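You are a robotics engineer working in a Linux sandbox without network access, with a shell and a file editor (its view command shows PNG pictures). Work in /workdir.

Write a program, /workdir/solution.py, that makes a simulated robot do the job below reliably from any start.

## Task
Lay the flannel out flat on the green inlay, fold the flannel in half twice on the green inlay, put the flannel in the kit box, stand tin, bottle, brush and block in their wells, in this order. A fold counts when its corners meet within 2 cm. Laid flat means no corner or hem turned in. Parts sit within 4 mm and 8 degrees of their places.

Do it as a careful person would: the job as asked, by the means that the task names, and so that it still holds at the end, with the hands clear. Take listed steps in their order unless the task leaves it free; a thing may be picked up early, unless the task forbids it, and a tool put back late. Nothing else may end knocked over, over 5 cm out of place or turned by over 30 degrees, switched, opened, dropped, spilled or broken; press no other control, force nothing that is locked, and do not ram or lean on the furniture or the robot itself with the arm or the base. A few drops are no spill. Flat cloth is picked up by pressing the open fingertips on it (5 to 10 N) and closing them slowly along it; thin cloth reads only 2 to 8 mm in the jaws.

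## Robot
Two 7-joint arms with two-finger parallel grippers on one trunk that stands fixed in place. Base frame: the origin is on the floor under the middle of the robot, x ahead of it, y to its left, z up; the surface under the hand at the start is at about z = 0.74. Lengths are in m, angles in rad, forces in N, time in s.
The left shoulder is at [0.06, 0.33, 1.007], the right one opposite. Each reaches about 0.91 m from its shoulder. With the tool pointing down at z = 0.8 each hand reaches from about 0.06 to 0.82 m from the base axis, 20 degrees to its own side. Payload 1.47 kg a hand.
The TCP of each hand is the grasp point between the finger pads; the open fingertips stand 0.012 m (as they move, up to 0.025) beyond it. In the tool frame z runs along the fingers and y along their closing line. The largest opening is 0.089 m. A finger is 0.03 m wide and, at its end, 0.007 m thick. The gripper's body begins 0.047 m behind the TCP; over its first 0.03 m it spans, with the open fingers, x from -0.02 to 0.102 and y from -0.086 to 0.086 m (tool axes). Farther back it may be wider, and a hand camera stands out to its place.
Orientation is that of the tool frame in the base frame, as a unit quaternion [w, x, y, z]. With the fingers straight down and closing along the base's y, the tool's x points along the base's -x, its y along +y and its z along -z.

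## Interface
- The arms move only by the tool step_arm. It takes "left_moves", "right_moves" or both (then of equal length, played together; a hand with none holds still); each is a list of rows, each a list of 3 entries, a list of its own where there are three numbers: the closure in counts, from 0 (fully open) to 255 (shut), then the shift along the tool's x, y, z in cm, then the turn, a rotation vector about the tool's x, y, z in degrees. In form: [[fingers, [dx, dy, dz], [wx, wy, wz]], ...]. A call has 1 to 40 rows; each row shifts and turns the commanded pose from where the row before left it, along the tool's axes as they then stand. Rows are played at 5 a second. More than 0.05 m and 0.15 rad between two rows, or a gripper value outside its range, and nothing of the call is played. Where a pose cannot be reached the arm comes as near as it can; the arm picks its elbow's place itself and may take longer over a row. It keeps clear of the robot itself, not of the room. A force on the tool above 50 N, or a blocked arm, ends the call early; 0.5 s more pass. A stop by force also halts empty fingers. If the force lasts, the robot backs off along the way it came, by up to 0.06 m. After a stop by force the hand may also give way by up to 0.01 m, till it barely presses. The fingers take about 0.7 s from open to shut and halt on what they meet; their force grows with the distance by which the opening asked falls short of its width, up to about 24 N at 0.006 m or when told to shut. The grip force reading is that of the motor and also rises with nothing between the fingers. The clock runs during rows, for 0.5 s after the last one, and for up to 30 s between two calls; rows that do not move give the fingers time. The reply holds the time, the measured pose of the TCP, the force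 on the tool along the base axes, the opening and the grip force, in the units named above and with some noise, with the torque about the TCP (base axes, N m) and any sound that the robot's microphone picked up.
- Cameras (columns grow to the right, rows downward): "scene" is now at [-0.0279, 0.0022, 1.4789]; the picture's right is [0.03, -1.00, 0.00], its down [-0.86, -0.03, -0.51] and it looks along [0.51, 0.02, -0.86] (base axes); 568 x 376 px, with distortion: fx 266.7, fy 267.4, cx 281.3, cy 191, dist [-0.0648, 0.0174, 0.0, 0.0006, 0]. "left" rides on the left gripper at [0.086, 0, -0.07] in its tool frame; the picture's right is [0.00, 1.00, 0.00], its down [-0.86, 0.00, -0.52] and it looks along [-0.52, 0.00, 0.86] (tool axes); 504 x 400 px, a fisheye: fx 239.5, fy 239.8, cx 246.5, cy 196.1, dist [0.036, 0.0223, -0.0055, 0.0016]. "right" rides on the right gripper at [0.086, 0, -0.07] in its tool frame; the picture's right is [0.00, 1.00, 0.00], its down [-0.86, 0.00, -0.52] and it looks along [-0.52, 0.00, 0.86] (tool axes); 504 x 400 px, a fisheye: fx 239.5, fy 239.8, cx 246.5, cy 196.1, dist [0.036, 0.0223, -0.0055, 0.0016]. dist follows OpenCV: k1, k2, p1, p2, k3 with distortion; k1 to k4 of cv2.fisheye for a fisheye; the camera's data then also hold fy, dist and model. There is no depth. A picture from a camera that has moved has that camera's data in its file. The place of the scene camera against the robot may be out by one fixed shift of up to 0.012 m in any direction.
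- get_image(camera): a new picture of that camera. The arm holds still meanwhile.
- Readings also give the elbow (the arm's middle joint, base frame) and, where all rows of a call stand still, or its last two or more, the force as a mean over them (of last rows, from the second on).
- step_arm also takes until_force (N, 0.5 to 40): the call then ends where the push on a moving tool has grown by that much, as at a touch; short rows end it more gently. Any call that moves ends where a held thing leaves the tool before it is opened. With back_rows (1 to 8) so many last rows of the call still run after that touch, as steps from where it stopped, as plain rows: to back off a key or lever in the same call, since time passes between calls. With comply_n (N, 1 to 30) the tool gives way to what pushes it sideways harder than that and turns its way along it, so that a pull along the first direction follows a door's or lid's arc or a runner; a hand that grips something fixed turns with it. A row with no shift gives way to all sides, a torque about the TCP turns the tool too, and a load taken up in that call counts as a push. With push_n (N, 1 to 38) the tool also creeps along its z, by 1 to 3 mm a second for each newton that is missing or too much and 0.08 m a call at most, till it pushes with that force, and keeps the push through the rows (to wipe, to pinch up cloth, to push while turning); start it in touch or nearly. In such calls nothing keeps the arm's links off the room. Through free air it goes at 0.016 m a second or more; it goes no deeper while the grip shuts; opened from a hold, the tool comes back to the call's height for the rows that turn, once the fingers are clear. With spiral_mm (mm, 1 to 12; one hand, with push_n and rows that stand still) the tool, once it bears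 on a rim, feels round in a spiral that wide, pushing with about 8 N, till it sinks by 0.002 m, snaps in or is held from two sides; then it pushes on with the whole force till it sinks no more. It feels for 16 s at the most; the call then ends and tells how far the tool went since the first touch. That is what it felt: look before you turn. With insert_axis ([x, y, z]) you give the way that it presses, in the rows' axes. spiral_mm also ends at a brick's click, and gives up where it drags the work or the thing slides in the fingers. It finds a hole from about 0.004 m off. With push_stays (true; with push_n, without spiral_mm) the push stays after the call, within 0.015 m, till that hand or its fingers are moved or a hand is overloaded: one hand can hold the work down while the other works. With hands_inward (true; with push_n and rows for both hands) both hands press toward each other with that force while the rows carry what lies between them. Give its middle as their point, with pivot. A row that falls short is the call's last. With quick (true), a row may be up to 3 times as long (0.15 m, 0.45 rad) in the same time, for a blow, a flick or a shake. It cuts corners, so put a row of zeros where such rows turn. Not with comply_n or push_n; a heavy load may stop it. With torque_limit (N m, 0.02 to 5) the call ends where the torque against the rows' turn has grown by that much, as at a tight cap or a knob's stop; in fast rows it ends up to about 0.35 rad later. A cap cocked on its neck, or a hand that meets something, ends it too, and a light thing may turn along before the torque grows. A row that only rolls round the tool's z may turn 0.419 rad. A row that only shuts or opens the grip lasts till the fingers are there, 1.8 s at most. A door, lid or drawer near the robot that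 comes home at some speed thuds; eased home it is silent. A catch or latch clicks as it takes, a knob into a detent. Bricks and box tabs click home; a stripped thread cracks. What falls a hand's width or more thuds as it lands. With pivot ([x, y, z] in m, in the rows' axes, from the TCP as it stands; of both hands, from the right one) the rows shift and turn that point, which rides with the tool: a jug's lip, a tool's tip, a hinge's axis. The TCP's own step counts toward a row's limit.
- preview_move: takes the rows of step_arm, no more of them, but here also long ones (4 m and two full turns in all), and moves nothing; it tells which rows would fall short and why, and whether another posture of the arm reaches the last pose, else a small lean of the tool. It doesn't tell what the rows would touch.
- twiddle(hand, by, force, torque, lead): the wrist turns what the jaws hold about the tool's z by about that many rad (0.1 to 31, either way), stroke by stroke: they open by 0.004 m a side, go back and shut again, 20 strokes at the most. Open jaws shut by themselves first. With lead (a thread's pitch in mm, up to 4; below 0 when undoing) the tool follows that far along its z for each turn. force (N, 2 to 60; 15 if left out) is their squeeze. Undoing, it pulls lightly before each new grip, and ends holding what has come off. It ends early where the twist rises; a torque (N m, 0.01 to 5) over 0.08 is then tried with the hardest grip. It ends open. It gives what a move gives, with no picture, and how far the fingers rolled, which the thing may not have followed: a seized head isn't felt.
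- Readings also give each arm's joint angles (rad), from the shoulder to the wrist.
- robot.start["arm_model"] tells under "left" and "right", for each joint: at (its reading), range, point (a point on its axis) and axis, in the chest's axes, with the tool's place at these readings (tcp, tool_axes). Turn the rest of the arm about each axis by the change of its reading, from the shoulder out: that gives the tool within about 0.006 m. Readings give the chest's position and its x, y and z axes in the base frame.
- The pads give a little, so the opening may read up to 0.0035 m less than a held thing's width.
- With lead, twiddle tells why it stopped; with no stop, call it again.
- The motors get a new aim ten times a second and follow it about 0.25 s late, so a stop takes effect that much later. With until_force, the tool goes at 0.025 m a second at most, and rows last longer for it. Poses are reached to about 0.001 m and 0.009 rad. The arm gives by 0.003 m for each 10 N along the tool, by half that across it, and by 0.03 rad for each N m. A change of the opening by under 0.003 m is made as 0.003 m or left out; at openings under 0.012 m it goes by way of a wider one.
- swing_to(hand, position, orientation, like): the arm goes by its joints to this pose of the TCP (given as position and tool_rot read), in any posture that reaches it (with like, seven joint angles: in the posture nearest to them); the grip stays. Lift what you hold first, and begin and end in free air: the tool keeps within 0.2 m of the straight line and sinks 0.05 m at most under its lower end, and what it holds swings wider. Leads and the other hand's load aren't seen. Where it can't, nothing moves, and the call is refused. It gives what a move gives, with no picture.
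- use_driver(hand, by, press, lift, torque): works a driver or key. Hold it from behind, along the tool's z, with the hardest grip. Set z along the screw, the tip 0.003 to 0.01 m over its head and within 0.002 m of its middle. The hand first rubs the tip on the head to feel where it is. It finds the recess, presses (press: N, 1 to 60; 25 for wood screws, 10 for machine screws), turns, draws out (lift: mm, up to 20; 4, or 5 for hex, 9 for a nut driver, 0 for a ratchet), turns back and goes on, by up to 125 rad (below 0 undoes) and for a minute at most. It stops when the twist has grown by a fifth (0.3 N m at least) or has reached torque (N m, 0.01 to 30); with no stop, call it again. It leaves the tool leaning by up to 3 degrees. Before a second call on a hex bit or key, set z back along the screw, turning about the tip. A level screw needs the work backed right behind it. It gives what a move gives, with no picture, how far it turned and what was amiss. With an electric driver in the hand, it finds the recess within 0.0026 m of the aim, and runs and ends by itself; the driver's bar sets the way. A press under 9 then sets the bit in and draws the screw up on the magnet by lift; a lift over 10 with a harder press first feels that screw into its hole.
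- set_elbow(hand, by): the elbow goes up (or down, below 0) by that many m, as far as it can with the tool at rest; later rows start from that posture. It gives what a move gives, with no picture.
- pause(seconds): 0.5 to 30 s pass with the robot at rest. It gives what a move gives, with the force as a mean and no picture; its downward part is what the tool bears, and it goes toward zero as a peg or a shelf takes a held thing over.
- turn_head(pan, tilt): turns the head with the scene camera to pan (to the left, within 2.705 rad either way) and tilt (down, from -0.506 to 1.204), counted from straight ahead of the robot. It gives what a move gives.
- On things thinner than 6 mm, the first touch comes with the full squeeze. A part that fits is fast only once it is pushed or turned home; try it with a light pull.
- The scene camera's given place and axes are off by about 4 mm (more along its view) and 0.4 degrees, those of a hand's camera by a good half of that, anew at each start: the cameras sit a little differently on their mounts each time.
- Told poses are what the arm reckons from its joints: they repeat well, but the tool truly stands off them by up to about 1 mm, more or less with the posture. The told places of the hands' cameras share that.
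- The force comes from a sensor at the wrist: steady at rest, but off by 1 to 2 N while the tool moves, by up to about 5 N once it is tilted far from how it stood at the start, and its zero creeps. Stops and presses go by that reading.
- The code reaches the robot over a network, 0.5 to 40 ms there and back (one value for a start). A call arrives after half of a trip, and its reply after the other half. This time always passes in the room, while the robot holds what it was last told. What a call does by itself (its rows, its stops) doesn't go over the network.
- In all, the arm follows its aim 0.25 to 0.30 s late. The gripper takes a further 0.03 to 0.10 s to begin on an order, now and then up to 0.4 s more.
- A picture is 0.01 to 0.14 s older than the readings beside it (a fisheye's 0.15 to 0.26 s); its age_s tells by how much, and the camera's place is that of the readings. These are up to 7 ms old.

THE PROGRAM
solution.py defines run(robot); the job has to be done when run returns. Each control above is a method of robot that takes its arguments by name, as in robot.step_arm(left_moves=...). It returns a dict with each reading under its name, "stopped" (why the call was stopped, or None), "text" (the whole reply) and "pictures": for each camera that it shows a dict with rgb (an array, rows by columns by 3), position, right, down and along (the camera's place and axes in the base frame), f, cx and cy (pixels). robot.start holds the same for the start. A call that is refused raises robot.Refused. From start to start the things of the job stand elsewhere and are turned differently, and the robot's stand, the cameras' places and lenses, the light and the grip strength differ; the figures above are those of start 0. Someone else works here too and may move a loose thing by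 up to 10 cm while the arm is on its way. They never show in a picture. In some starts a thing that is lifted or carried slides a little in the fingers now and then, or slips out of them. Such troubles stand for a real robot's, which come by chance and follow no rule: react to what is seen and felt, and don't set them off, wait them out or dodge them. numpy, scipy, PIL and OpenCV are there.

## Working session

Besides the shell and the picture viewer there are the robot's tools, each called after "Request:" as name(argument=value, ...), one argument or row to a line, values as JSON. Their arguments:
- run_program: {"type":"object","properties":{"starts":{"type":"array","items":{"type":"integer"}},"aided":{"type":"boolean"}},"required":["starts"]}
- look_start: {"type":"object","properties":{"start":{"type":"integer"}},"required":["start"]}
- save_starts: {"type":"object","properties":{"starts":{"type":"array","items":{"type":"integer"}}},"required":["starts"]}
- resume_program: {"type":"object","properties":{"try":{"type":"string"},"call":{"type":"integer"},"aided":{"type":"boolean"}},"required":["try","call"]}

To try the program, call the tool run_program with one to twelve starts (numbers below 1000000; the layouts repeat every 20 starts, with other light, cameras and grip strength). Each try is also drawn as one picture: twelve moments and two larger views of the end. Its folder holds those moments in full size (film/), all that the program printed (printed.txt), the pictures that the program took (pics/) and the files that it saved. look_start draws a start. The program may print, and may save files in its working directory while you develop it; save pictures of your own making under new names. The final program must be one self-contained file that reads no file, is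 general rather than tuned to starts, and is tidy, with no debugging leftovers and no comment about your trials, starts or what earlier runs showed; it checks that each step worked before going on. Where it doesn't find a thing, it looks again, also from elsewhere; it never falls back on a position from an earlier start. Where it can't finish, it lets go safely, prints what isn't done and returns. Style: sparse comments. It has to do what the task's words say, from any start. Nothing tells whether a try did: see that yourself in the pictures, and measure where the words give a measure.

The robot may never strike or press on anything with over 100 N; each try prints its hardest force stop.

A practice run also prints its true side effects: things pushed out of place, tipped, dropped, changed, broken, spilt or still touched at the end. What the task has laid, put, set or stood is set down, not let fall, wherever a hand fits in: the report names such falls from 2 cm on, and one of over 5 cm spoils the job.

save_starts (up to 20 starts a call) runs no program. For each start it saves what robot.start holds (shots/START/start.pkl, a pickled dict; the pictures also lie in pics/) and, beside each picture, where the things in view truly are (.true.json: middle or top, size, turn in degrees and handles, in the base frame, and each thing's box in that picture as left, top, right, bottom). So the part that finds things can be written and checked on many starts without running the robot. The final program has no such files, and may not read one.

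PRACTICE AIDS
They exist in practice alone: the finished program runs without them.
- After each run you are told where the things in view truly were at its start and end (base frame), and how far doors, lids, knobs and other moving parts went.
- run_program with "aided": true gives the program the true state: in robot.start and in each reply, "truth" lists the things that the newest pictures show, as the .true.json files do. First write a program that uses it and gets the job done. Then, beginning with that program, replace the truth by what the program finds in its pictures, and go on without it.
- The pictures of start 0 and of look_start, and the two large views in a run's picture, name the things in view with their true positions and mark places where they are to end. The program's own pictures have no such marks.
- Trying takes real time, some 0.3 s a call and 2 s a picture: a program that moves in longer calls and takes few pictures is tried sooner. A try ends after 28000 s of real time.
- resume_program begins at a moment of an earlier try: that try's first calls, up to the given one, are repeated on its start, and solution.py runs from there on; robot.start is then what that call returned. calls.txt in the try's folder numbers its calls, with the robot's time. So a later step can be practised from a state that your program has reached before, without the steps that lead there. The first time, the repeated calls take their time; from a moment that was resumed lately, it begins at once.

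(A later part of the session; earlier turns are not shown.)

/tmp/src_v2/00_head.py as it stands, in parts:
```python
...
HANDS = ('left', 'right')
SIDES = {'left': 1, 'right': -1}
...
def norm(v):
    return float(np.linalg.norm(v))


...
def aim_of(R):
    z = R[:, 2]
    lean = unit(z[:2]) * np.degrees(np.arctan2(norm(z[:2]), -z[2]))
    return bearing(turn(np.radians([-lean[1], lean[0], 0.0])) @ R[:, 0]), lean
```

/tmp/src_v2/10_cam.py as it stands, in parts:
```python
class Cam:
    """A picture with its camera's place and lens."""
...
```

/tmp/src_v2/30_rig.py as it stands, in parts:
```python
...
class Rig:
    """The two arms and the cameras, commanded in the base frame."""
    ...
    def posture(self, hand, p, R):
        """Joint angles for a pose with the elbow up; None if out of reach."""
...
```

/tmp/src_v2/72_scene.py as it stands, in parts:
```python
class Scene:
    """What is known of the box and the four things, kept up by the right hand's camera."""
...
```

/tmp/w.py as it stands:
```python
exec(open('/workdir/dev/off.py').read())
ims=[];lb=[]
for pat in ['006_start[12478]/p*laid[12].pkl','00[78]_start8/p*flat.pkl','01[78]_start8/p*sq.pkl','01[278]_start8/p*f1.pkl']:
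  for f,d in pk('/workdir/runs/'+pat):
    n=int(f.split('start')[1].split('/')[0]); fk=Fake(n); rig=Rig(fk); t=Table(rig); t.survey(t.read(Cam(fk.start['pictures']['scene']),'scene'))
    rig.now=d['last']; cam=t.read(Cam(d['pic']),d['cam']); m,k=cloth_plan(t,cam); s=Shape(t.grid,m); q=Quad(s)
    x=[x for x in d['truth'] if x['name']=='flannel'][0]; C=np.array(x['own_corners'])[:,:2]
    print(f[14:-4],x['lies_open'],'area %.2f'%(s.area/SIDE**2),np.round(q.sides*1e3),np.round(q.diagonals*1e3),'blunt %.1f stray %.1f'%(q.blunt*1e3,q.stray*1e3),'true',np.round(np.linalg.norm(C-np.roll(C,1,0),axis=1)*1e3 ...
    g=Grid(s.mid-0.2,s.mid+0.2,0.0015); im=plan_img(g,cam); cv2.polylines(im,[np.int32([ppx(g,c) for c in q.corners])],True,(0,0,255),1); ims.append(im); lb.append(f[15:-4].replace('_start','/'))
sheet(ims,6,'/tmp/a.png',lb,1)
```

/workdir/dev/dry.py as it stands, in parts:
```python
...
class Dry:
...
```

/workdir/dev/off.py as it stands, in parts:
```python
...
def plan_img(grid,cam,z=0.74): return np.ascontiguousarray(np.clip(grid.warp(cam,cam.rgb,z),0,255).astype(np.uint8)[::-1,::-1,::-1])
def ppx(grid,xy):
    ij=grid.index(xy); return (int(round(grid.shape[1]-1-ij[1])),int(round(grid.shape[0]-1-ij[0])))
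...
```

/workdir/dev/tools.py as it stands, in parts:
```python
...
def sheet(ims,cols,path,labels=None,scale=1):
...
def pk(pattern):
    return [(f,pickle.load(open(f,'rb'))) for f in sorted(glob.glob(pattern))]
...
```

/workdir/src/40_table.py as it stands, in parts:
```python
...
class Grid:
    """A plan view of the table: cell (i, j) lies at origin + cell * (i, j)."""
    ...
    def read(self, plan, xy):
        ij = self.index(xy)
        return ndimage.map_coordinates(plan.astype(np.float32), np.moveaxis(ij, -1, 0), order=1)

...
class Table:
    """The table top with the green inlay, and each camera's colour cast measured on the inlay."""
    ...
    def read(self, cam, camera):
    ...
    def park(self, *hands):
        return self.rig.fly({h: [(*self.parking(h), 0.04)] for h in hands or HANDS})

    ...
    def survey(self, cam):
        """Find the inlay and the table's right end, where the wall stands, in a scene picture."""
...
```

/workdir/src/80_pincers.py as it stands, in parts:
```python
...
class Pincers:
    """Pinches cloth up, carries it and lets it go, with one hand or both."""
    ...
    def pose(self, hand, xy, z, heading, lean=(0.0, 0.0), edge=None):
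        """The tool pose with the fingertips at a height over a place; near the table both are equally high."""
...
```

```bash
cd /workdir; cat src/20_kin.py; python - <<'E'
exec(open('/workdir/dev/off.py').read())
s=pickle.load(open('shots/0/start.pkl','rb'))
for h in HANDS:
    print(h,[j['range'] for j in s['arm_model'][h]['joints']] if 'joints' in s['arm_model'][h] else s['arm_model'][h])
E
cat dev/drycloth.py
```

```text
class Chain:
    """Forward and inverse kinematics of one arm, in the base frame."""

    def __init__(self, model, chest, chest_axes):
        A = np.array(chest_axes, float).T
        self.at = np.array(model['at'], float)
        self.lo, self.hi = np.array(model['range'], float).T
        self.point = np.array(model['point'], float) @ A.T + chest
        self.axis = np.array(model['axis'], float) @ A.T
        self.axis /= np.linalg.norm(self.axis, axis=1)[:, None]
        self.tcp = A @ np.array(model['tcp'], float) + chest
        u, _, vt = np.linalg.svd(A @ np.array(model['tool_axes'], float).T)
        self.axes = u @ vt
        self.K = np.array([np.cross(np.eye(3), a) for a in self.axis])
        self.K2 = self.K @ self.K

    def frames(self, q):
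        d = np.asarray(q) - self.at
        turns = np.eye(3) + np.sin(d)[:, None, None] * self.K + (1 - np.cos(d))[:, None, None] * self.K2
        R, t = np.eye(3), np.zeros(3)
        points, axes = np.empty((7, 3)), np.empty((7, 3))
        for i in range(7):
            points[i], axes[i] = R @ self.point[i] + t, R @ self.axis[i]
            R = R @ turns[i]
            t = points[i] - R @ self.point[i]
        return R @ self.tcp + t, R @ self.axes, points, axes

    def allows(self, q, margin=0.04):
        return bool(np.all(q > self.lo + margin) and np.all(q < self.hi - margin) and q[3] > 0.55)

    def error(self, q, p, R):
        tcp, rot, points, axes = self.frames(q)
        J = np.vstack([np.cross(axes, tcp - points).T, axes.T])
        return np.concatenate([p - tcp, cv2.Rodrigues(R @ rot.T)[0].ravel()]), J

    def solve(self, p, R, q, lean=None, rounds=40):
        """Joint angles near q for a pose, with the third joint drawn to lean; None if out of reach."""
        q = np.array(q, float)
        for _ in range(rounds):
            e, J = self.error(q, p, R)
            if lean is not None:
                e = np.append(e, 0.1 * (lean - q[2]))
                J = np.vstack([J, 0.1 * np.eye(7)[2]])
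            if np.abs(e).max() < 2e-4:
                return q
            step = J.T @ np.linalg.solve(J @ J.T + 1e-5 * np.eye(len(e)), e)
            q += step * min(1, 0.4 / np.abs(step).max())
        return None


left {'at': [0.63635, -0.18221, 0.05288, 1.96995, 0.0096, 1.35123, -2.4562], 'range': [[-3.05433, 3.05433], [-2.02458, 2.05949], [-3.05433, 3.05433], [-0.05236, 3.15905], [-3.05433, 3.05433], [-1.65806, 3.10669], [-3.05433, 3.05433]], 'point': [[0.06, 0.33, 0.0], [0.06, 0.33, 0.0], [0.0173, 0.3615, 0.2882], [0.0571, 0.3287, 0.2976], [0.3283, 0.1056, 0.2995], [0.3283, 0.1056, 0.2995], [0.3873, 0.0573, 0.2027]], 'axis': [[0.0, 0.0, -1.0], [0.5942, 0.8043, 0.0], [0.1457, -0.1077, -0.9834], [0.6352, 0.7723, 0.0096], [-0.7555, 0.6187, 0.2156], [0.6337, 0.7736, 0.0003], [-0.0019, 0.0012, 1.0]], 'slides': [False, False, False, False, False, False, False], 'tcp': [0.3876, 0.0571, 0.0529], 'tool_axes': [[-1.0, 0.0008, -0.0019], [0.0008, 1.0, -0.0012], [0.0019, -0.0012, -1.0]]}
right {'at': [1.19974, -0.68469, -0.66549, 2.13367, -0.40125, 1.57795, -2.49216], 'range': [[-3.05433, 3.05433], [-2.02458, 2.05949], [-3.05433, 3.05433], [-0.05236, 3.15905], [-3.05433, 3.05433], [-1.65806, 3.10669], [-3.05433, 3.05433]], 'point': [[0.06, -0.33, 0.0], [0.06, -0.33, 0.0], [-0.0072, -0.5027, 0.227], [0.0346, -0.4846, 0.2531], [0.3251, -0.3017, 0.327], [0.3251, -0.3017, 0.327], [0.3856, -0.2556, 0.23]], 'axis': [[0.0, 0.0, 1.0], [-0.932, 0.3625, 0.0], [-0.2293, -0.5894, 0.7746], [-0.5597, 0.7309, 0.3905], [0.7958, 0.6055, 0.0074], [-0.6055, 0.7958, -0.0002], [0.0003, 0.0, -1.0]], 'slides': [False, False, False, False, False, False, False], 'tcp': [0.3857, -0.2556, 0.0802], 'tool_axes': [[-1.0, -0.0009, -0.0003], [-0.0009, 1.0, 0.0], [0.0003, 0.0, -1.0]]}
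import sys,time
exec(open('/workdir/dev/dry.py').read())
src=open('/workdir/dev/plancheck.py').read(); exec(src[src.index('FULL='):src.index('for n in')])
def poly(t,P):
    m=np.zeros(t.grid.shape,np.uint8); cv2.fillPoly(m,[np.int32(np.round(t.grid.index(np.array(P))))[:,::-1]],1); return Shape(t.grid,m>0)
def rect(t,c,a,b,ang,skew=0): return poly(t,[c+toward(ang)*u*a/2+across(toward(ang))*(v*b/2+u*skew) for u,v in((1,1),(-1,1),(-1,-1),(1,-1))])
Flannel.closer=lambda s,shape,h,tip:(shape,tip); Flannel.unmoved=lambda *a:True; RELEASE=1
for nm in('pull','drape'):
    def w(s,*a,f=getattr(Flannel,nm),nm=nm,**k):
        x=f(s,*a,**k)
        if not x: out.append('NO'+nm)
        return x
    setattr(Flannel,nm,w)
_ab=Pincers.abandon
def ab(s,h): out.append('ABANDON'); _ab(s,h)
Pincers.abandon=ab
_go=Pincers.go
def go(s,st,*a,**k):
    r=_go(s,st,*a,**k); LE.append(max(norm(aim_of(x[h][1])[1]) for x in st for h in x))
    if not r: out.append('GOFAIL')
    return r
Pincers.go=go
import os
if os.environ.get('WHY'):
    _re=Rig.rehearse
    def re(s,poses,q=None,cl=None):
        g,e=_re(s,poses,q,cl)
        if cl and g<=0.006:
            qq=dict(q); op=dict(s.opening)
            for k,stage in enumerate(zip(*poses.values())):
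                bad=None
                for h,(p,R,w) in zip(poses,stage):
                    x=s.chain[h].solve(p,R,qq[h],rounds=10); op[h]=w
                    if x is None or not s.chain[h].allows(x): bad=('limit',h,x if x is None else np.round(x,2)); break
                    qq[h]=x
                    if cl(h,x,w)<=0.006: bad=('scene',h)
                if not bad and s.off_wall('right',qq['right'])<=0.002: bad=('wall',np.round(qq['right'],2))
                if not bad and s.room(qq,op)<=0.006: bad=('arms',)
                if bad: print('   why',n,len(out),k,'/',len(poses[h]),round(g,3),*bad,[np.round(x[0],2) for x in stage]); break
        return g,e
    Rig.rehearse=re
    _fl=Rig.fly
    def fl(s,ways,**k):
        a={h:(np.round(s.place(h),2),round(aim_of(s.axes(h))[0])) for h in HANDS}; x=_fl(s,ways,**k)
        if not x: print('   nofly',n,len(out),a,{h:(np.round(w[-1][0],2),round(aim_of(w[-1][1])[0])) for h,w in ways.items()})
        return x
    Rig.fly=fl
    _rc=Rig.reach
    def rc(s,h,place,hd,lean=(0,0),along=None):
        try: return _rc(s,h,place,hd,lean,along)
        except Unreachable:
            if along is None: print('   unreach',n,len(out),h,np.round(place(aim(hd,lean)),2),round(hd))
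            raise
    Rig.reach=rc
for n in (map(int,sys.argv[1:]) if sys.argv[1:] else range(20)):
    r=Dry(n); r.thin=True; rig=Rig(r); t=Table(rig); t.survey(t.read(Cam(r.start['pictures']['scene']),'scene')); t.park(); tr=truth(n); sc=Scene(t); t.look=lambda h:True
    c=np.array(tr['kit box']['centre'][:2]); k=np.array(tr['kit box top']['top'][:2]); sc.box=Box(c,bearing(c-k)-90,t.z)
    sc.things={k.name:true_thing(k,tr[FULL[k.name]],n) for k in KINDS}; out=[]; f=Flannel(sc); G=t.mid; H=f.home; t0=time.time()
    def step(name,fn,shape,xy=H,h=0.42):
        global cloth_plan,LE
        LE=[0]; cloth_plan=lambda *a:(shape.mask,np.ones_like(shape.mask)); f.overview(xy,h); ta=r.t
        try: x=fn(shape)
        except Unreachable: x='UNREACH'
        out.append('%s%s(%d,%ds)'%(name,'' if x is True or isinstance(x,Shape) or x is None else ' '+str(x).upper(),max(LE),r.t-ta))
    def heap(s,m=1):
        global cloth_plan
        A=H+(-0.12,-0.16)+0.45*toward(58); cone=poly(t,[A,A-toward(58+m*17)*0.29,A-toward(58)*0.39,A-toward(58-m*10)*0.28]); cloth_plan=lambda *a:(cone.mask,None); return f.open_heap(s)
    def spread(away):
        def fn(s):
            f.let_go_at=[p for p,_,_ in s.tips() if (p-s.mid)@toward(away)>0]; f_h=f.hems; f.hems=lambda s,q:f_h(s,q)[:1 if s.area>0.07 else 2]; plan=f.plan_spread(s,Quad(s)); f.hems=f_h
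            return bool(plan) and f.spread(s,*plan)
        return fn
    for m in(1,-1): step('heap',lambda s:heap(s,m),poly(t,[G+(-0.18,-0.05),G+(-0.05,0.07),G+(0.13,0),G+(0,-0.05)])); E=np.mean(f.let_go_at,0); sd=1 if E[0]>G[0] else -1; f.let_go_at=[]; step('kite%d'%sd,spread(90-90*sd),poly(t,[E+(0,0.19),E+(-sd*0.28,0.07),E+(-sd*0.13,-0.21),E+(0,-0.14)]))
    if os.environ.get('KITE'): print(n,' '.join(out),flush=True); continue
    for nm,away,ang in(('near',0,0),('far',180,0),('L',-60,30),('R',60,-30),): step(nm,spread(away),rect(t,H,.312,.312,ang) if ang==0 else rect(t,H+(0.02,0),.312,.312,ang))
    E=np.array([np.clip(0.57,G[0]+0.01,G[0]+0.08),H[1]+0.05]); step('tri',spread(0),poly(t,[E+(0,0.21),E+(-0.225,0),E+(0,-0.21)]))
    for sk in(0.01,-0.01): step('sq',f.stretch,rect(t,H,.312,.312,0,sk))
    for k in range(4): step('p%d'%k,lambda s:next((str(u) for u in(0,.35) for P in [(Quad(s).corners-0.026*Quad(s).outward)[[k,k-3]]] if f.pull(s,P+u*(s.mid-P.mean(0)),0.02)),False),rect(t,H,.312,.312,0)); t.park()
    for k in range(2): step('m%d'%k,lambda s:f.pull(s,(Quad(s).middles*0.87+0.13*s.mid)[k::2],0.02),rect(t,H,.312,.312,0)); t.park()
    for k in range(4): step('w%d'%k,lambda s:f.wipe_open(s,Quad(s),k) or f.rig.opening['left']>0.07 or f.rig.opening['right']>0.07,rect(t,H,.312,.312,0)); t.park()
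    for sx in(1,-1): step('turn%d'%sx,lambda s:f.turn_over(s,H+(sx*0.15,0.15)),rect(t,H,.312,.312,-5*sx))
    step('f1',f.fold_once,rect(t,H,.312,.312,3))
    c=H+(0.01,0); step('f2',f.fold_twice,rect(t,c,.312,.158,25),c)
    c=H+(0.035,-0.05); step('box',f.into_box,rect(t,c,.16,.16,0),c,0.26); b=sc.box.world(Box.BAY); step('in',lambda s:bool(f.is_in_box(s)),rect(t,b,.16,.16,sc.box.yaw),b,0.3)
    step('fetch',lambda s:f.fetch(s) or f.hands.holding(['right']),rect(t,b,.16,.16,sc.box.yaw),b); _ab(f.hands,H)
    print(n,np.round(G,2),round(H[1]-G[1],2),' '.join(out),'short',r.short,'gap %.3f'%r.worst,'sw',r.swings,'%.0fs'%(time.time()-t0),flush=True)
```

```bash
cd /workdir; cat dev/h3.py dev/x11.py lg.sh; sed -n 262,290p src/85_flannel.py
```

```text
def qs(s):
    q=Quad(s); return 'area %.2f sides %s diag %s blunt %.0f stray %.0f'%(s.area/SIDE**2,np.round(q.sides*1e3).astype(int).tolist(),np.round(q.diagonals*1e3).astype(int).tolist(),q.blunt*1e3,q.stray*1e3)
def tc():
    f=true('flannel')
    if not f: return ''
    C=np.array(f['own_corners']); D=np.round(1e3*np.array([norm(C[i]-C[j]) for i,j in((0,1),(1,2),(2,3),(3,0),(0,2),(1,3))])).astype(int).tolist()
    return '| open %s d %s'%(f['lies_open'],D)
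def tuck(s):
    f=true('flannel')
    if not f or s.area<0.7*SIDE**2: return ''
    q=Quad(s); C=np.array(f['own_corners'])[:,:2]; k=q.facing(toward(0))
    return 'tuck FR,FL,NL,NR %s'%[int(1e3*np.linalg.norm(C-q.corners[(k+i)%4],axis=1).min()) for i in range(4)]
wrapm(Flannel,'overview',lambda s,r,*a:log('VIEW',STATE['n'],qs(r),tc(),tuck(r)),'over')
wrapm(Flannel,'closer',lambda s,r,sh,h,tip:r[1] is None and log('GONE',h,tip),'close')
wrapm(Flannel,'unmoved',lambda s,r,*a:r or log('MOVED'),'hover')
wrapm(Flannel,'draw_out',lambda s,r,*a:(STATE.update(tag='cone'),log('DRAW',STATE['n'],r)))
wrapm(Flannel,'plan_spread',lambda s,r,*a:log('SPREAD',r and (np.round(r[0]['left'],2).tolist(),np.round(r[0]['right'],2).tolist(),[round(x) for x in r[2].values()],r[3])))
wrapm(Flannel,'hang_and_lay',lambda s,r,*a:log('LAID',STATE['n'],r,round(norm(np.subtract(*s.let_go_at)),3) if r else ''))
for nm in('pull','wipe_open','turn_over','fetch','flatten','drape','into_box'): wrapm(Flannel,nm,lambda s,r,*a,nm=nm:log(nm.upper(),STATE['n'],r if isinstance(r,bool) else ''))
wrapm(Flannel,'is_folded',lambda s,r,sh,k:log('FOLDED',k,r))
wrapm(Flannel,'is_in_box',lambda s,r,sh:log('INBOX',r,np.abs(s.scene.box.local(sh.line)-Box.BAY).max(0)))
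wrapm(Pincers,'abandon',lambda s,r,*a:log('ABANDON',STATE['n']))
wrapm(Pincers,'pinch',lambda s,r,t,*a:log('PINCH',STATE['n'],r,[s.rig.width(h) for h in t[0]]))
wrapm(Pincers,'go',lambda s,r,*a:r or log('GOFAIL',STATE['n'],[s.rig.width(h) for h in HANDS]))
wrapm(Table,'fit_mounts',lambda *a:0); STATE['tag']='cal'
_run=run
def run(robot):
    STATE['truth']=robot.start.get('truth')
    try: _run(robot)
    except Exception:
        import traceback; log('CRASH',traceback.format_exc()); print('crash')
    log('END',STATE['n'],round(time.time()-STATE['t0']))
wrapm(Pincers,'unpinch',lambda s,r,h,*a:h and log('UNPINCH',STATE['n']))
wrapm(Pincers,'unpinch',lambda s,r,h,*a:h and log('UNPINCH',STATE['n']))
_press=Pincers.press
def press(self,hands,op,*a,**k):
    _press(self,hands,op,*a,**k)
Pincers.press=press
_pull=Flannel.pull
def pull(self,shape,spots,slide):
    m=spots.mean(0)-shape.mid; e=unit(spots[0]-spots[1]); kind='side' if norm(m)>0.06 else 'diag' if norm(spots[0]-spots[1])>0.31 else 'mid'
    log('NOTE',kind,round(bearing(m)) if kind=='side' else round(bearing(e))%180,round(slide*1e3)); return _pull(self,shape,spots,slide)
Flannel.pull=pull
V=variant(); RELEASE=float(V%2); LIMIT=1600
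_ov=Flannel.overview
def overview(self,*a,**k):
    if STATE.get('flat') and time.time()-STATE['t0']>LIMIT: raise Trouble('time')
    return _ov(self,*a,**k)
Flannel.overview=overview
_fl=Flannel.flatten
def flatten(self,s):
    STATE['flat']=True; s=_fl(self,s); STATE['flat']=False
    if true('flannel'): C=np.array(true('flannel')['own_corners']); log('NOTE flat',round(time.time()-STATE['t0']),C)
    return s
Flannel.flatten=flatten
def peek(self,tag,eye,h,heading,lean,op=0.0887):
    STATE['tag']=tag; return self.table.view('left',eye-0.1*h*toward(heading),h,heading,lean,op)
_f2=Flannel.fold_twice
def fold_twice(self,shape):
    shape=_f2(self,shape); log('NOTE fold2',true('flannel') and np.array(true('flannel')['own_corners']))
    return shape
Flannel.fold_twice=fold_twice
_pa=Flannel.put_away
def put_away(self):
    log('variant',V); save_state(self.scene)
    try: _pa(self)
    except Trouble as e:
        log('NOTE trouble',repr(e)); STATE['flat']=False; self.hands.abandon(self.home); self.table.park('right')
        cloth_obstacle(self.table,self.table.view('left',self.table.mid+[-0.05,0],0.42,0))
    log('NOTE items',round(time.time()-STATE['t0']))
Flannel.put_away=put_away
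_stow=Stower.stow
def stow(self,kind):
    if time.time()-STATE['t0']>2500: raise Trouble('time')
    return _stow(self,kind)
Stower.stow=stow
#!/bin/bash
# compact cloth log: ./lg.sh 027 [starts]
r=$1; shift
for d in $(if [ $# -gt 0 ]; then for n in "$@"; do echo runs/${r}_start$n; done; else ls -d runs/${r}_start* | sort -V; fi); do echo "== $d"
grep -E "^(variant|VIEW|DRAW|SPREAD|PINCH|GOFAIL|GONE|MOVED|ABANDON|PULL|TURN_OVER|DRAPE|LIFTED|UNPINCH|WIPE_OPEN|FLATTEN|FOLD|FOLDED|INTO_BOX|INBOX|FETCH|CRASH|END|NOTE)" $d/log.txt | sed -E 's/^SPREAD.*, (-?1)\)/s\1/; s/^PINCH [0-9]+ True/P/; s/^PULL [0-9]+ True/PL/; s/^WIPE_OPEN [0-9]+/WIPE/; s/^DRAW [0-9]+ True/D/; s/, /,/g; s/0\.00//g; s/ FR,FL,NL,NR//; s/area 0?/a/; s/sides //; s/diag //; s/blunt /b/; s/stray /s/; s/open 0?//; s/ \| / /' | tr '\n' ' ' | sed 's/VIEW/\n/g'; echo; done
                    try:
                        wide, shut = ({h: hands.pose(h, tips[h] + depth * inward[h], 0.004, headings[h]) for h in HANDS}
                                      for depth in (CORNER, CORNER + PINCH / 2))
                        stages = self.lay_flat(Hold(shut), self.spread_end(side), side)
                    except Unreachable:
                        continue
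                    if hands.feasible([shut, *stages[0], *stages[1]], wide):
                        return tips, inward, headings, side
        return None

    def pull(self, shape, spots, slide):
        """Press the flannel at two spots and slide the fingers apart; tells whether the hands could."""
        hands = self.hands
        orders = sorted((spots, spots[::-1]), key=lambda ends: ends[1][1] - ends[0][1])
        for apart, turns, ends in itertools.product((0, 12, 22), itertools.product((90, -90, 0, 180), repeat=2), orders):
            e = unit(ends[0] - ends[1])
            if e[1] < -0.3:
                continue
            try:
                down, out, off = ({h: hands.pose(h, xy + SIDES[h] * by * e, 0.003, bearing(e) + twist, apart * toward(-90 * SIDES[h]))
                                   for h, xy, twist in zip(HANDS, ends, turns)} for by in (0, slide, slide + 0.012))
            except Unreachable:
                continue
            if hands.feasible([out, hands.raised(off, 0.02), hands.raised(off, 0.09)], down):
                if hands.hover(down, 0.0) and self.unmoved(shape, down):
                    self.rig.move(hands.ways([down]), 0.03)
                    self.rig.move(hands.ways([down] * 3 + [out] * 3), 0.003, push_n=5)
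                    hands.rise(HANDS, {h: 0.012 * SIDES[h] * e for h in HANDS})
                return True
```

```bash
cd /workdir; cat > /tmp/t2.py <<'E'
exec(open('/workdir/dev/dry.py').read())
n=4
r=Dry(n); rig=Rig(r); t=Table(rig); t.survey(t.read(Cam(r.start['pictures']['scene']),'scene')); t.park(); sc=Scene(t); H=Pincers(sc)
np.set_printoptions(precision=2,suppress=True,linewidth=200)
for h,y in(('left',0.07),('left',0.145),('left',0.22),('left',0.29),('right',-0.145),('right',-0.07),('right',0.0),('right',0.07)):
  for hd in (0,90*SIDES[h],-90*SIDES[h],180):
    out=[]
    for x,z in((0.24,0.33),(0.17,0.33),(0.17,0.25),(0.17,0.175),(0.17,0.12),(0.24,0.1)):
      try:
        p,R=H.pose(h,np.array([x,y]),z,hd); q=rig.posture(h,p,R); out.append('%2d q2%5.2f q4%5.2f q7%5.2f'%(norm(aim_of(R)[1]),q[1],q[3],q[6]))
      except Unreachable: out.append(' '*26)
    print(h[0],y,'%4d'%hd,' | '.join(out))
E
python /tmp/t2.py; python - <<'E'
exec(open('/workdir/dev/off.py').read())
L=[(f,d) for f,d in pk('runs/047_start24/p*_cal.pkl')]
sheet([np.ascontiguousarray(d['pic']['rgb'][...,::-1]) for f,d in L if d['cam']!='scene'][:14:1][2:6]+[np.ascontiguousarray(d['pic']['rgb'][...,::-1]) for f,d in L][9:13],4,'/tmp/a.png',None,0.8)
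E
```

```text
l 0.07    0  0 q2-0.54 q4 2.17 q7 0.97 |  0 q2-0.66 q4 2.25 q7 1.17 |  0 q2-0.69 q4 2.49 q7 1.17 |  0 q2-0.65 q4 2.69 q7 1.17 |  0 q2-0.56 q4 2.80 q7 1.17 |  0 q2-0.37 q4 2.73 q7 0.97
l 0.07   90  0 q2-0.54 q4 2.17 q7 2.54 |  0 q2-0.66 q4 2.25 q7 2.74 |  0 q2-0.69 q4 2.49 q7 2.74 |  0 q2-0.65 q4 2.69 q7 2.74 |  0 q2-0.56 q4 2.80 q7 2.74 |  0 q2-0.37 q4 2.73 q7 2.54
l 0.07  -90  0 q2-0.54 q4 2.17 q7-0.61 |  0 q2-0.66 q4 2.25 q7-0.40 |  0 q2-0.69 q4 2.49 q7-0.40 |  0 q2-0.65 q4 2.69 q7-0.40 |  0 q2-0.56 q4 2.80 q7-0.40 |  0 q2-0.37 q4 2.73 q7-0.61
l 0.07  180  0 q2-0.54 q4 2.17 q7-2.18 |  0 q2-0.66 q4 2.25 q7-1.97 |  0 q2-0.69 q4 2.49 q7-1.97 |  0 q2-0.65 q4 2.69 q7-1.97 |  0 q2-0.56 q4 2.80 q7-1.97 |  0 q2-0.37 q4 2.73 q7-2.18
l 0.145    0  0 q2-0.74 q4 2.30 q7 0.80 |  0 q2-0.89 q4 2.37 q7 1.03 |  0 q2-0.96 q4 2.63 q7 1.03 |  0 q2-0.96 q4 2.84 q7 1.03 |  2 q2-0.84 q4 2.94 q7 1.05 |  0 q2-0.63 q4 2.90 q7 0.80
l 0.145   90  0 q2-0.74 q4 2.30 q7 2.37 |  0 q2-0.89 q4 2.37 q7 2.61 |  0 q2-0.96 q4 2.63 q7 2.61 |  0 q2-0.96 q4 2.84 q7 2.61 |  2 q2-0.87 q4 2.95 q7 2.59 |  0 q2-0.63 q4 2.90 q7 2.37
l 0.145  -90  0 q2-0.74 q4 2.30 q7-0.77 |  0 q2-0.89 q4 2.37 q7-0.54 |  0 q2-0.96 q4 2.63 q7-0.54 |  0 q2-0.96 q4 2.84 q7-0.54 |  2 q2-0.87 q4 2.95 q7-0.55 |  0 q2-0.62 q4 2.90 q7-0.77
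l 0.145  180  0 q2-0.74 q4 2.30 q7-2.34 |  0 q2-0.89 q4 2.37 q7-2.11 |  0 q2-0.96 q4 2.63 q7-2.11 |  0 q2-0.96 q4 2.84 q7-2.11 |  2 q2-0.84 q4 2.94 q7-2.09 |  0 q2-0.63 q4 2.90 q7-2.34
l 0.22    0  0 q2-0.90 q4 2.37 q7 0.55 |  0 q2-1.09 q4 2.44 q7 0.79 |  0 q2-1.21 q4 2.71 q7 0.79 |  0 q2-1.30 q4 2.95 q7 0.78 | 14 q2-0.91 q4 2.94 q7 0.83 |  8 q2-0.73 q4 2.93 q7 0.58
l 0.22   90  0 q2-0.90 q4 2.37 q7 2.12 |  0 q2-1.09 q4 2.44 q7 2.36 |  0 q2-1.21 q4 2.71 q7 2.36 |  0 q2-1.30 q4 2.95 q7 2.36 | 14 q2-0.91 q4 2.94 q7 2.31 |  5 q2-0.77 q4 2.96 q7 2.09
l 0.22  -90  0 q2-0.90 q4 2.37 q7-1.02 |  0 q2-1.09 q4 2.44 q7-0.79 |  0 q2-1.21 q4 2.71 q7-0.79 |  0 q2-1.30 q4 2.95 q7-0.79 | 14 q2-0.91 q4 2.94 q7-0.83 |  5 q2-0.77 q4 2.96 q7-1.06
l 0.22  180  0 q2-0.90 q4 2.37 q7-2.59 |  0 q2-1.09 q4 2.44 q7-2.36 |  0 q2-1.21 q4 2.71 q7-2.36 |  0 q2-1.30 q4 2.95 q7-2.36 | 14 q2-0.91 q4 2.94 q7-2.31 |  8 q2-0.73 q4 2.93 q7-2.56
l 0.29    0  0 q2-1.00 q4 2.41 q7 0.22 |  0 q2-1.22 q4 2.46 q7 0.35 |  0 q2-1.38 q4 2.74 q7 0.35 |  5 q2-1.43 q4 2.95 q7 0.39 | 20 q2-0.98 q4 2.97 q7 0.37 | 11 q2-0.82 q4 2.96 q7 0.23
l 0.29   90  0 q2-1.00 q4 2.41 q7 1.79 |  0 q2-1.22 q4 2.46 q7 1.92 |  0 q2-1.38 q4 2.74 q7 1.92 |  2 q2-1.44 q4 2.97 q7 1.90 | 20 q2-0.92 q4 2.96 q7 1.86 | 11 q2-0.74 q4 2.93 q7 1.76
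l 0.29  -90  0 q2-1.00 q4 2.41 q7-1.35 |  0 q2-1.22 q4 2.46 q7-1.22 |  0 q2-1.38 q4 2.74 q7-1.22 |  2 q2-1.44 q4 2.97 q7-1.25 | 20 q2-0.92 q4 2.96 q7-1.28 | 11 q2-0.74 q4 2.93 q7-1.38
l 0.29  180  0 q2-1.00 q4 2.41 q7-2.92 |  0 q2-1.22 q4 2.46 q7-2.79 |  0 q2-1.38 q4 2.74 q7-2.79 |  5 q2-1.43 q4 2.95 q7-2.75 | 20 q2-0.98 q4 2.97 q7-2.77 | 11 q2-0.82 q4 2.96 q7-2.91
r -0.145    0  0 q2-0.84 q4 2.28 q7 0.41 |  0 q2-1.24 q4 2.30 q7 0.14 |  0 q2-1.17 q4 2.59 q7 0.41 |  0 q2-1.11 q4 2.82 q7 0.56 |  0 q2-1.01 q4 2.96 q7 0.64 |  0 q2-0.67 q4 2.89 q7 0.56
r -0.145  -90  0 q2-0.84 q4 2.28 q7 1.98 |  0 q2-1.24 q4 2.30 q7 1.71 |  0 q2-1.17 q4 2.59 q7 1.98 |  0 q2-1.11 q4 2.82 q7 2.13 |  0 q2-1.01 q4 2.96 q7 2.21 |  0 q2-0.67 q4 2.89 q7 2.13
r -0.145   90  0 q2-0.84 q4 2.28 q7-1.16 |  0 q2-1.24 q4 2.30 q7-1.43 |  0 q2-1.17 q4 2.59 q7-1.16 |  0 q2-1.11 q4 2.82 q7-1.01 |  0 q2-1.01 q4 2.96 q7-0.93 |  0 q2-0.67 q4 2.89 q7-1.01
r -0.145  180  0 q2-0.84 q4 2.28 q7-2.73 |  0 q2-1.24 q4 2.30 q7-3.01 |  0 q2-1.17 q4 2.59 q7-2.73 |  0 q2-1.11 q4 2.82 q7-2.59 |  0 q2-1.01 q4 2.96 q7-2.50 |  0 q2-0.67 q4 2.89 q7-2.58
r -0.07    0  0 q2-0.64 q4 2.16 q7 0.65 |  0 q2-0.89 q4 2.22 q7 0.62 |  0 q2-0.86 q4 2.47 q7 0.70 |  0 q2-0.78 q4 2.67 q7 0.78 |  0 q2-0.65 q4 2.78 q7 0.83 |  0 q2-0.41 q4 2.72 q7 0.77
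r -0.07  -90  0 q2-0.64 q4 2.16 q7 2.22 |  0 q2-0.89 q4 2.22 q7 2.19 |  0 q2-0.86 q4 2.47 q7 2.27 |  0 q2-0.78 q4 2.67 q7 2.35 |  0 q2-0.65 q4 2.78 q7 2.40 |  0 q2-0.41 q4 2.72 q7 2.34
r -0.07   90  0 q2-0.64 q4 2.16 q7-0.92 |  0 q2-0.89 q4 2.22 q7-0.95 |  0 q2-0.87 q4 2.47 q7-0.87 |  0 q2-0.78 q4 2.67 q7-0.79 |  0 q2-0.65 q4 2.78 q7-0.74 |  0 q2-0.41 q4 2.72 q7-0.81
r -0.07  180  0 q2-0.64 q4 2.16 q7-2.49 |  0 q2-0.89 q4 2.22 q7-2.52 |  0 q2-0.87 q4 2.47 q7-2.44 |  0 q2-0.78 q4 2.67 q7-2.36 |  0 q2-0.65 q4 2.78 q7-2.31 |  0 q2-0.41 q4 2.72 q7-2.38
r 0.0    0  0 q2-0.41 q4 2.01 q7 0.87 |  0 q2-0.58 q4 2.08 q7 0.91 |  0 q2-0.57 q4 2.32 q7 0.94 |  0 q2-0.48 q4 2.49 q7 0.99 |  0 q2-0.36 q4 2.59 q7 1.03 |  0 q2-0.18 q4 2.53 q7 0.97
r 0.0  -90  0 q2-0.41 q4 2.01 q7 2.44 |  0 q2-0.58 q4 2.08 q7 2.48 |  0 q2-0.57 q4 2.32 q7 2.51 |  0 q2-0.48 q4 2.49 q7 2.56 |  0 q2-0.36 q4 2.59 q7 2.60 |  0 q2-0.18 q4 2.53 q7 2.54
r 0.0   90  0 q2-0.41 q4 2.01 q7-0.70 |  0 q2-0.58 q4 2.08 q7-0.66 |  0 q2-0.57 q4 2.32 q7-0.63 |  0 q2-0.48 q4 2.49 q7-0.59 |  0 q2-0.36 q4 2.59 q7-0.54 |  0 q2-0.18 q4 2.53 q7-0.60
r 0.0  180  0 q2-0.41 q4 2.01 q7-2.27 |  0 q2-0.58 q4 2.08 q7-2.23 |  0 q2-0.57 q4 2.32 q7-2.20 |  0 q2-0.48 q4 2.49 q7-2.16 |  0 q2-0.36 q4 2.59 q7-2.11 |  0 q2-0.18 q4 2.53 q7-2.17
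r 0.07    0  0 q2-0.16 q4 1.82 q7 1.07 |  0 q2-0.28 q4 1.90 q7 1.15 |  0 q2-0.27 q4 2.12 q7 1.16 |  0 q2-0.19 q4 2.28 q7 1.19 |  0 q2-0.09 q4 2.37 q7 1.25 |  0 q2 0.05 q4 2.31 q7 1.18
r 0.07  -90  0 q2-0.16 q4 1.82 q7 2.64 |  0 q2-0.28 q4 1.90 q7 2.72 |  0 q2-0.27 q4 2.12 q7 2.73 |  0 q2-0.19 q4 2.28 q7 2.77 |  0 q2-0.09 q4 2.37 q7 2.82 |  0 q2 0.05 q4 2.31 q7 2.75
r 0.07   90  0 q2-0.16 q4 1.82 q7-0.50 |  0 q2-0.28 q4 1.90 q7-0.42 |  0 q2-0.27 q4 2.12 q7-0.41 |  0 q2-0.19 q4 2.28 q7-0.38 |  0 q2-0.09 q4 2.37 q7-0.32 |  0 q2 0.05 q4 2.31 q7-0.39
r 0.07  180  0 q2-0.16 q4 1.82 q7-2.07 |  0 q2-0.28 q4 1.90 q7-1.99 |  0 q2-0.27 q4 2.12 q7-1.99 |  0 q2-0.19 q4 2.28 q7-1.95 |  0 q2-0.09 q4 2.37 q7-1.89 |  0 q2 0.05 q4 2.31 q7-1.96
```

View /tmp/a.png

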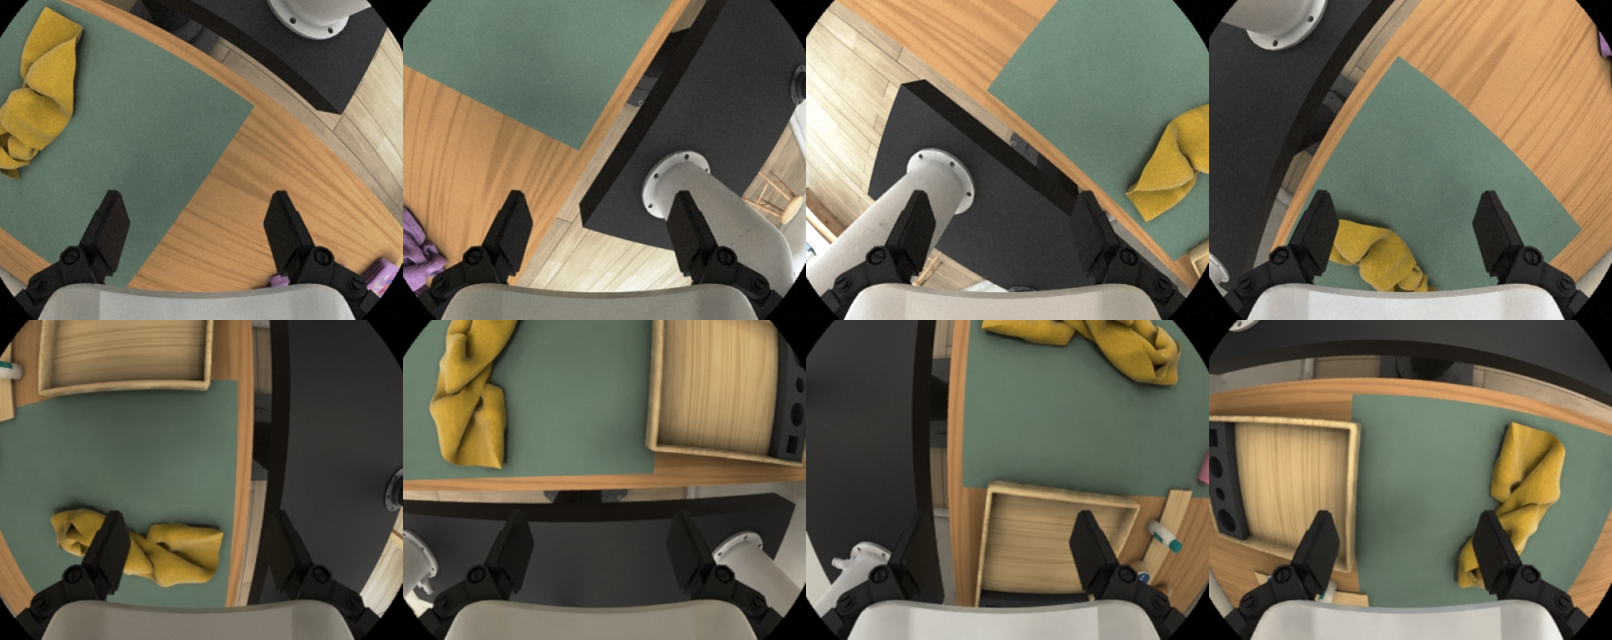

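```bash
cd /workdir; python - <<'E'
exec(open('/workdir/dev/off.py').read())
ims=[];lb=[]
for run,ks in(('047_start24',(2,3,9,10)),('047_start36',(2,3,9,10))):
  L=[(f,d) for f,d in pk('runs/%s/p*_cal.pkl'%run)]
  for k in ks:
    f,d=L[k]; grid=Grid((0.0,-0.4),(0.42,0.6),0.0015); im=plan_img(grid,Cam(d['pic']))
    for x in np.arange(0.1,0.36,0.05): cv2.line(im,ppx(grid,(x,0.6)),ppx(grid,(x,0.5)),(0,0,255)); cv2.putText(im,'%.2f'%x,ppx(grid,(x,0.5)),0,0.4,(0,0,255))
    ims.append(im); lb.append(f[5:])
sheet(ims,2,'/tmp/a.png',lb,1)
E
```

```text
(no output)
```

View /tmp/a.png

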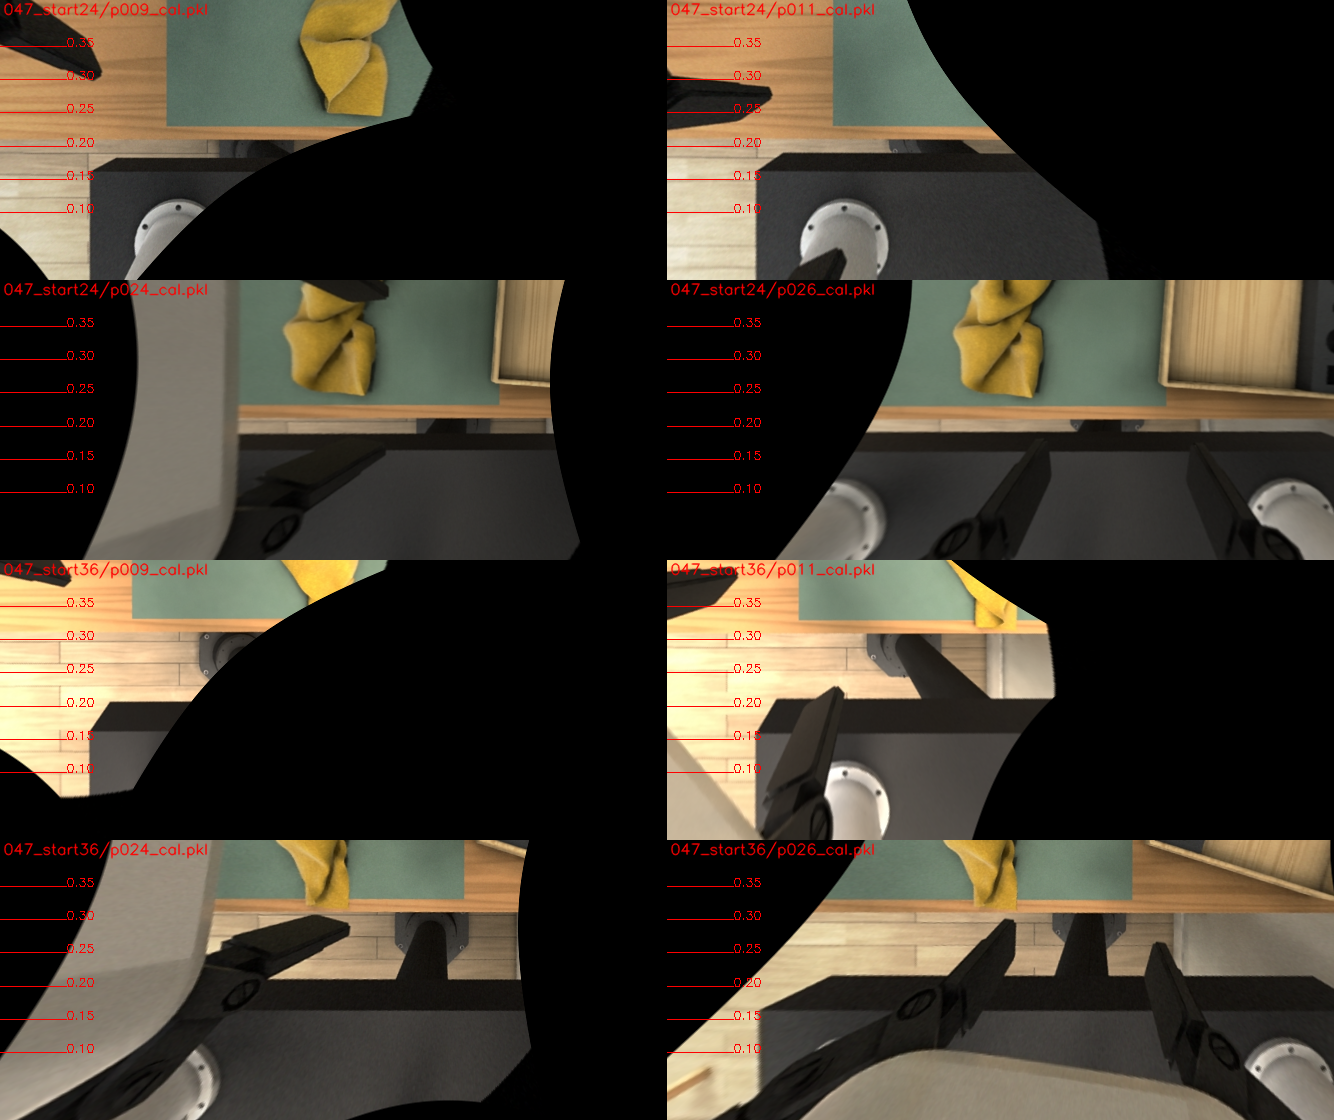

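```bash
cd /workdir; cat dev/w.py dev/k.py; python dev/k.py 047 24
```

```text
exec(open('/workdir/dev/off.py').read())
# last overview of each round, one row per start
r=sys.argv[1]; cols=int(sys.argv[2]); starts=sys.argv[3].split(','); scale=float(sys.argv[4]) if len(sys.argv)>4 else 0.6; first=int(sys.argv[5]) if len(sys.argv)>5 else 1
ims=[];lb=[]
for n in starts:
    run='runs/%s_start%s'%(r,n); g=np.array(truth(int(n)%20)['green inlay']['top'][:2]); grid=Grid(g-[0.26,0.25],g+[0.23,0.25],0.0013); row=[]
    calls=[int(l.split()[1]) for l in open(run+'/log.txt') if l.startswith('VIEW')]
    for c in calls[first:first+cols]:
        fs=glob.glob(run+'/p%03d_*.pkl'%c)
        if not fs: continue
        d=pickle.load(open(fs[0],'rb')); i=plan_img(grid,Cam(d['pic']))
        for x in d['truth'] or []:
            if x['name']=='flannel':
                for k,p in enumerate(x['own_corners']): cv2.circle(i,ppx(grid,p),4,(0,0,255),1); cv2.putText(i,str(k),np.add(ppx(grid,p),4),0,0.5,(255,0,0))
        row.append((i,'%s/%d'%(n,c)))
    row+=[(np.zeros((9,9,3),np.uint8),'')]*(cols-len(row)); ims+=[x[0] for x in row]; lb+=[x[1] for x in row]
sheet(ims,cols if cols>5 else 2*cols,'/tmp/a.png',lb,scale)
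exec(open('/workdir/dev/off.py').read())
# every last cone before a two-hand lay, with the result
import re
ims=[];lb=[]
for run in [x for r in sys.argv[1].split(',') for x in sorted(glob.glob('runs/%s_start*'%r),key=lambda s:int(s.split('start')[-1]))]:
    n=int(run.split('start')[-1]); g=np.array(truth(n%20)['green inlay']['top'][:2]); grid=Grid(g-[0.26,0.25],g+[0.23,0.29],0.0016)
    L=open(run+'/log.txt').read().split('\n'); calls=[int(l.split()[1]) for l in L if l.startswith('VIEW')]; cones=[int(f.split('/')[-1][1:4]) for f in sorted(glob.glob(run+'/p*cone.pkl'))]
    def im(c):
        d=pickle.load(open(glob.glob(run+'/p%03d_*'%c)[0],'rb')); i=plan_img(grid,Cam(d['pic']))
        for x in d['truth'] or []:
            if x['name']=='flannel':
                for k,p in enumerate(x['own_corners']): cv2.circle(i,ppx(grid,p),4,(0,0,255),1); cv2.putText(i,str(k),np.add(ppx(grid,p),4),0,0.5,(255,0,0))
        return i
    k=0
    for a,b in zip(calls,calls[1:]):
        cs=[c for c in cones if a<c<b]
        if not cs or k>=int(sys.argv[2]): continue
        k+=1; i=im(cs[-1])
        for l in L:
            m=re.match(r'# (\d+) step_arm.*(r) \[([-.\d]+), ([-.\d]+), ([.\d]+)\]',l)
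            if m and cs[-1]<int(m[1])<b and float(m[5])<0.775: cv2.drawMarker(i,ppx(grid,np.array([float(m[3]),float(m[4])])),(255,255,255),0,12,2); break
        ims+=[i,im(b)]; lb+=['%s_%d/%d'%(run[5:8],n,cs[-1]),'']
sheet(ims,8,"/tmp/a.png",lb,0.75)
```

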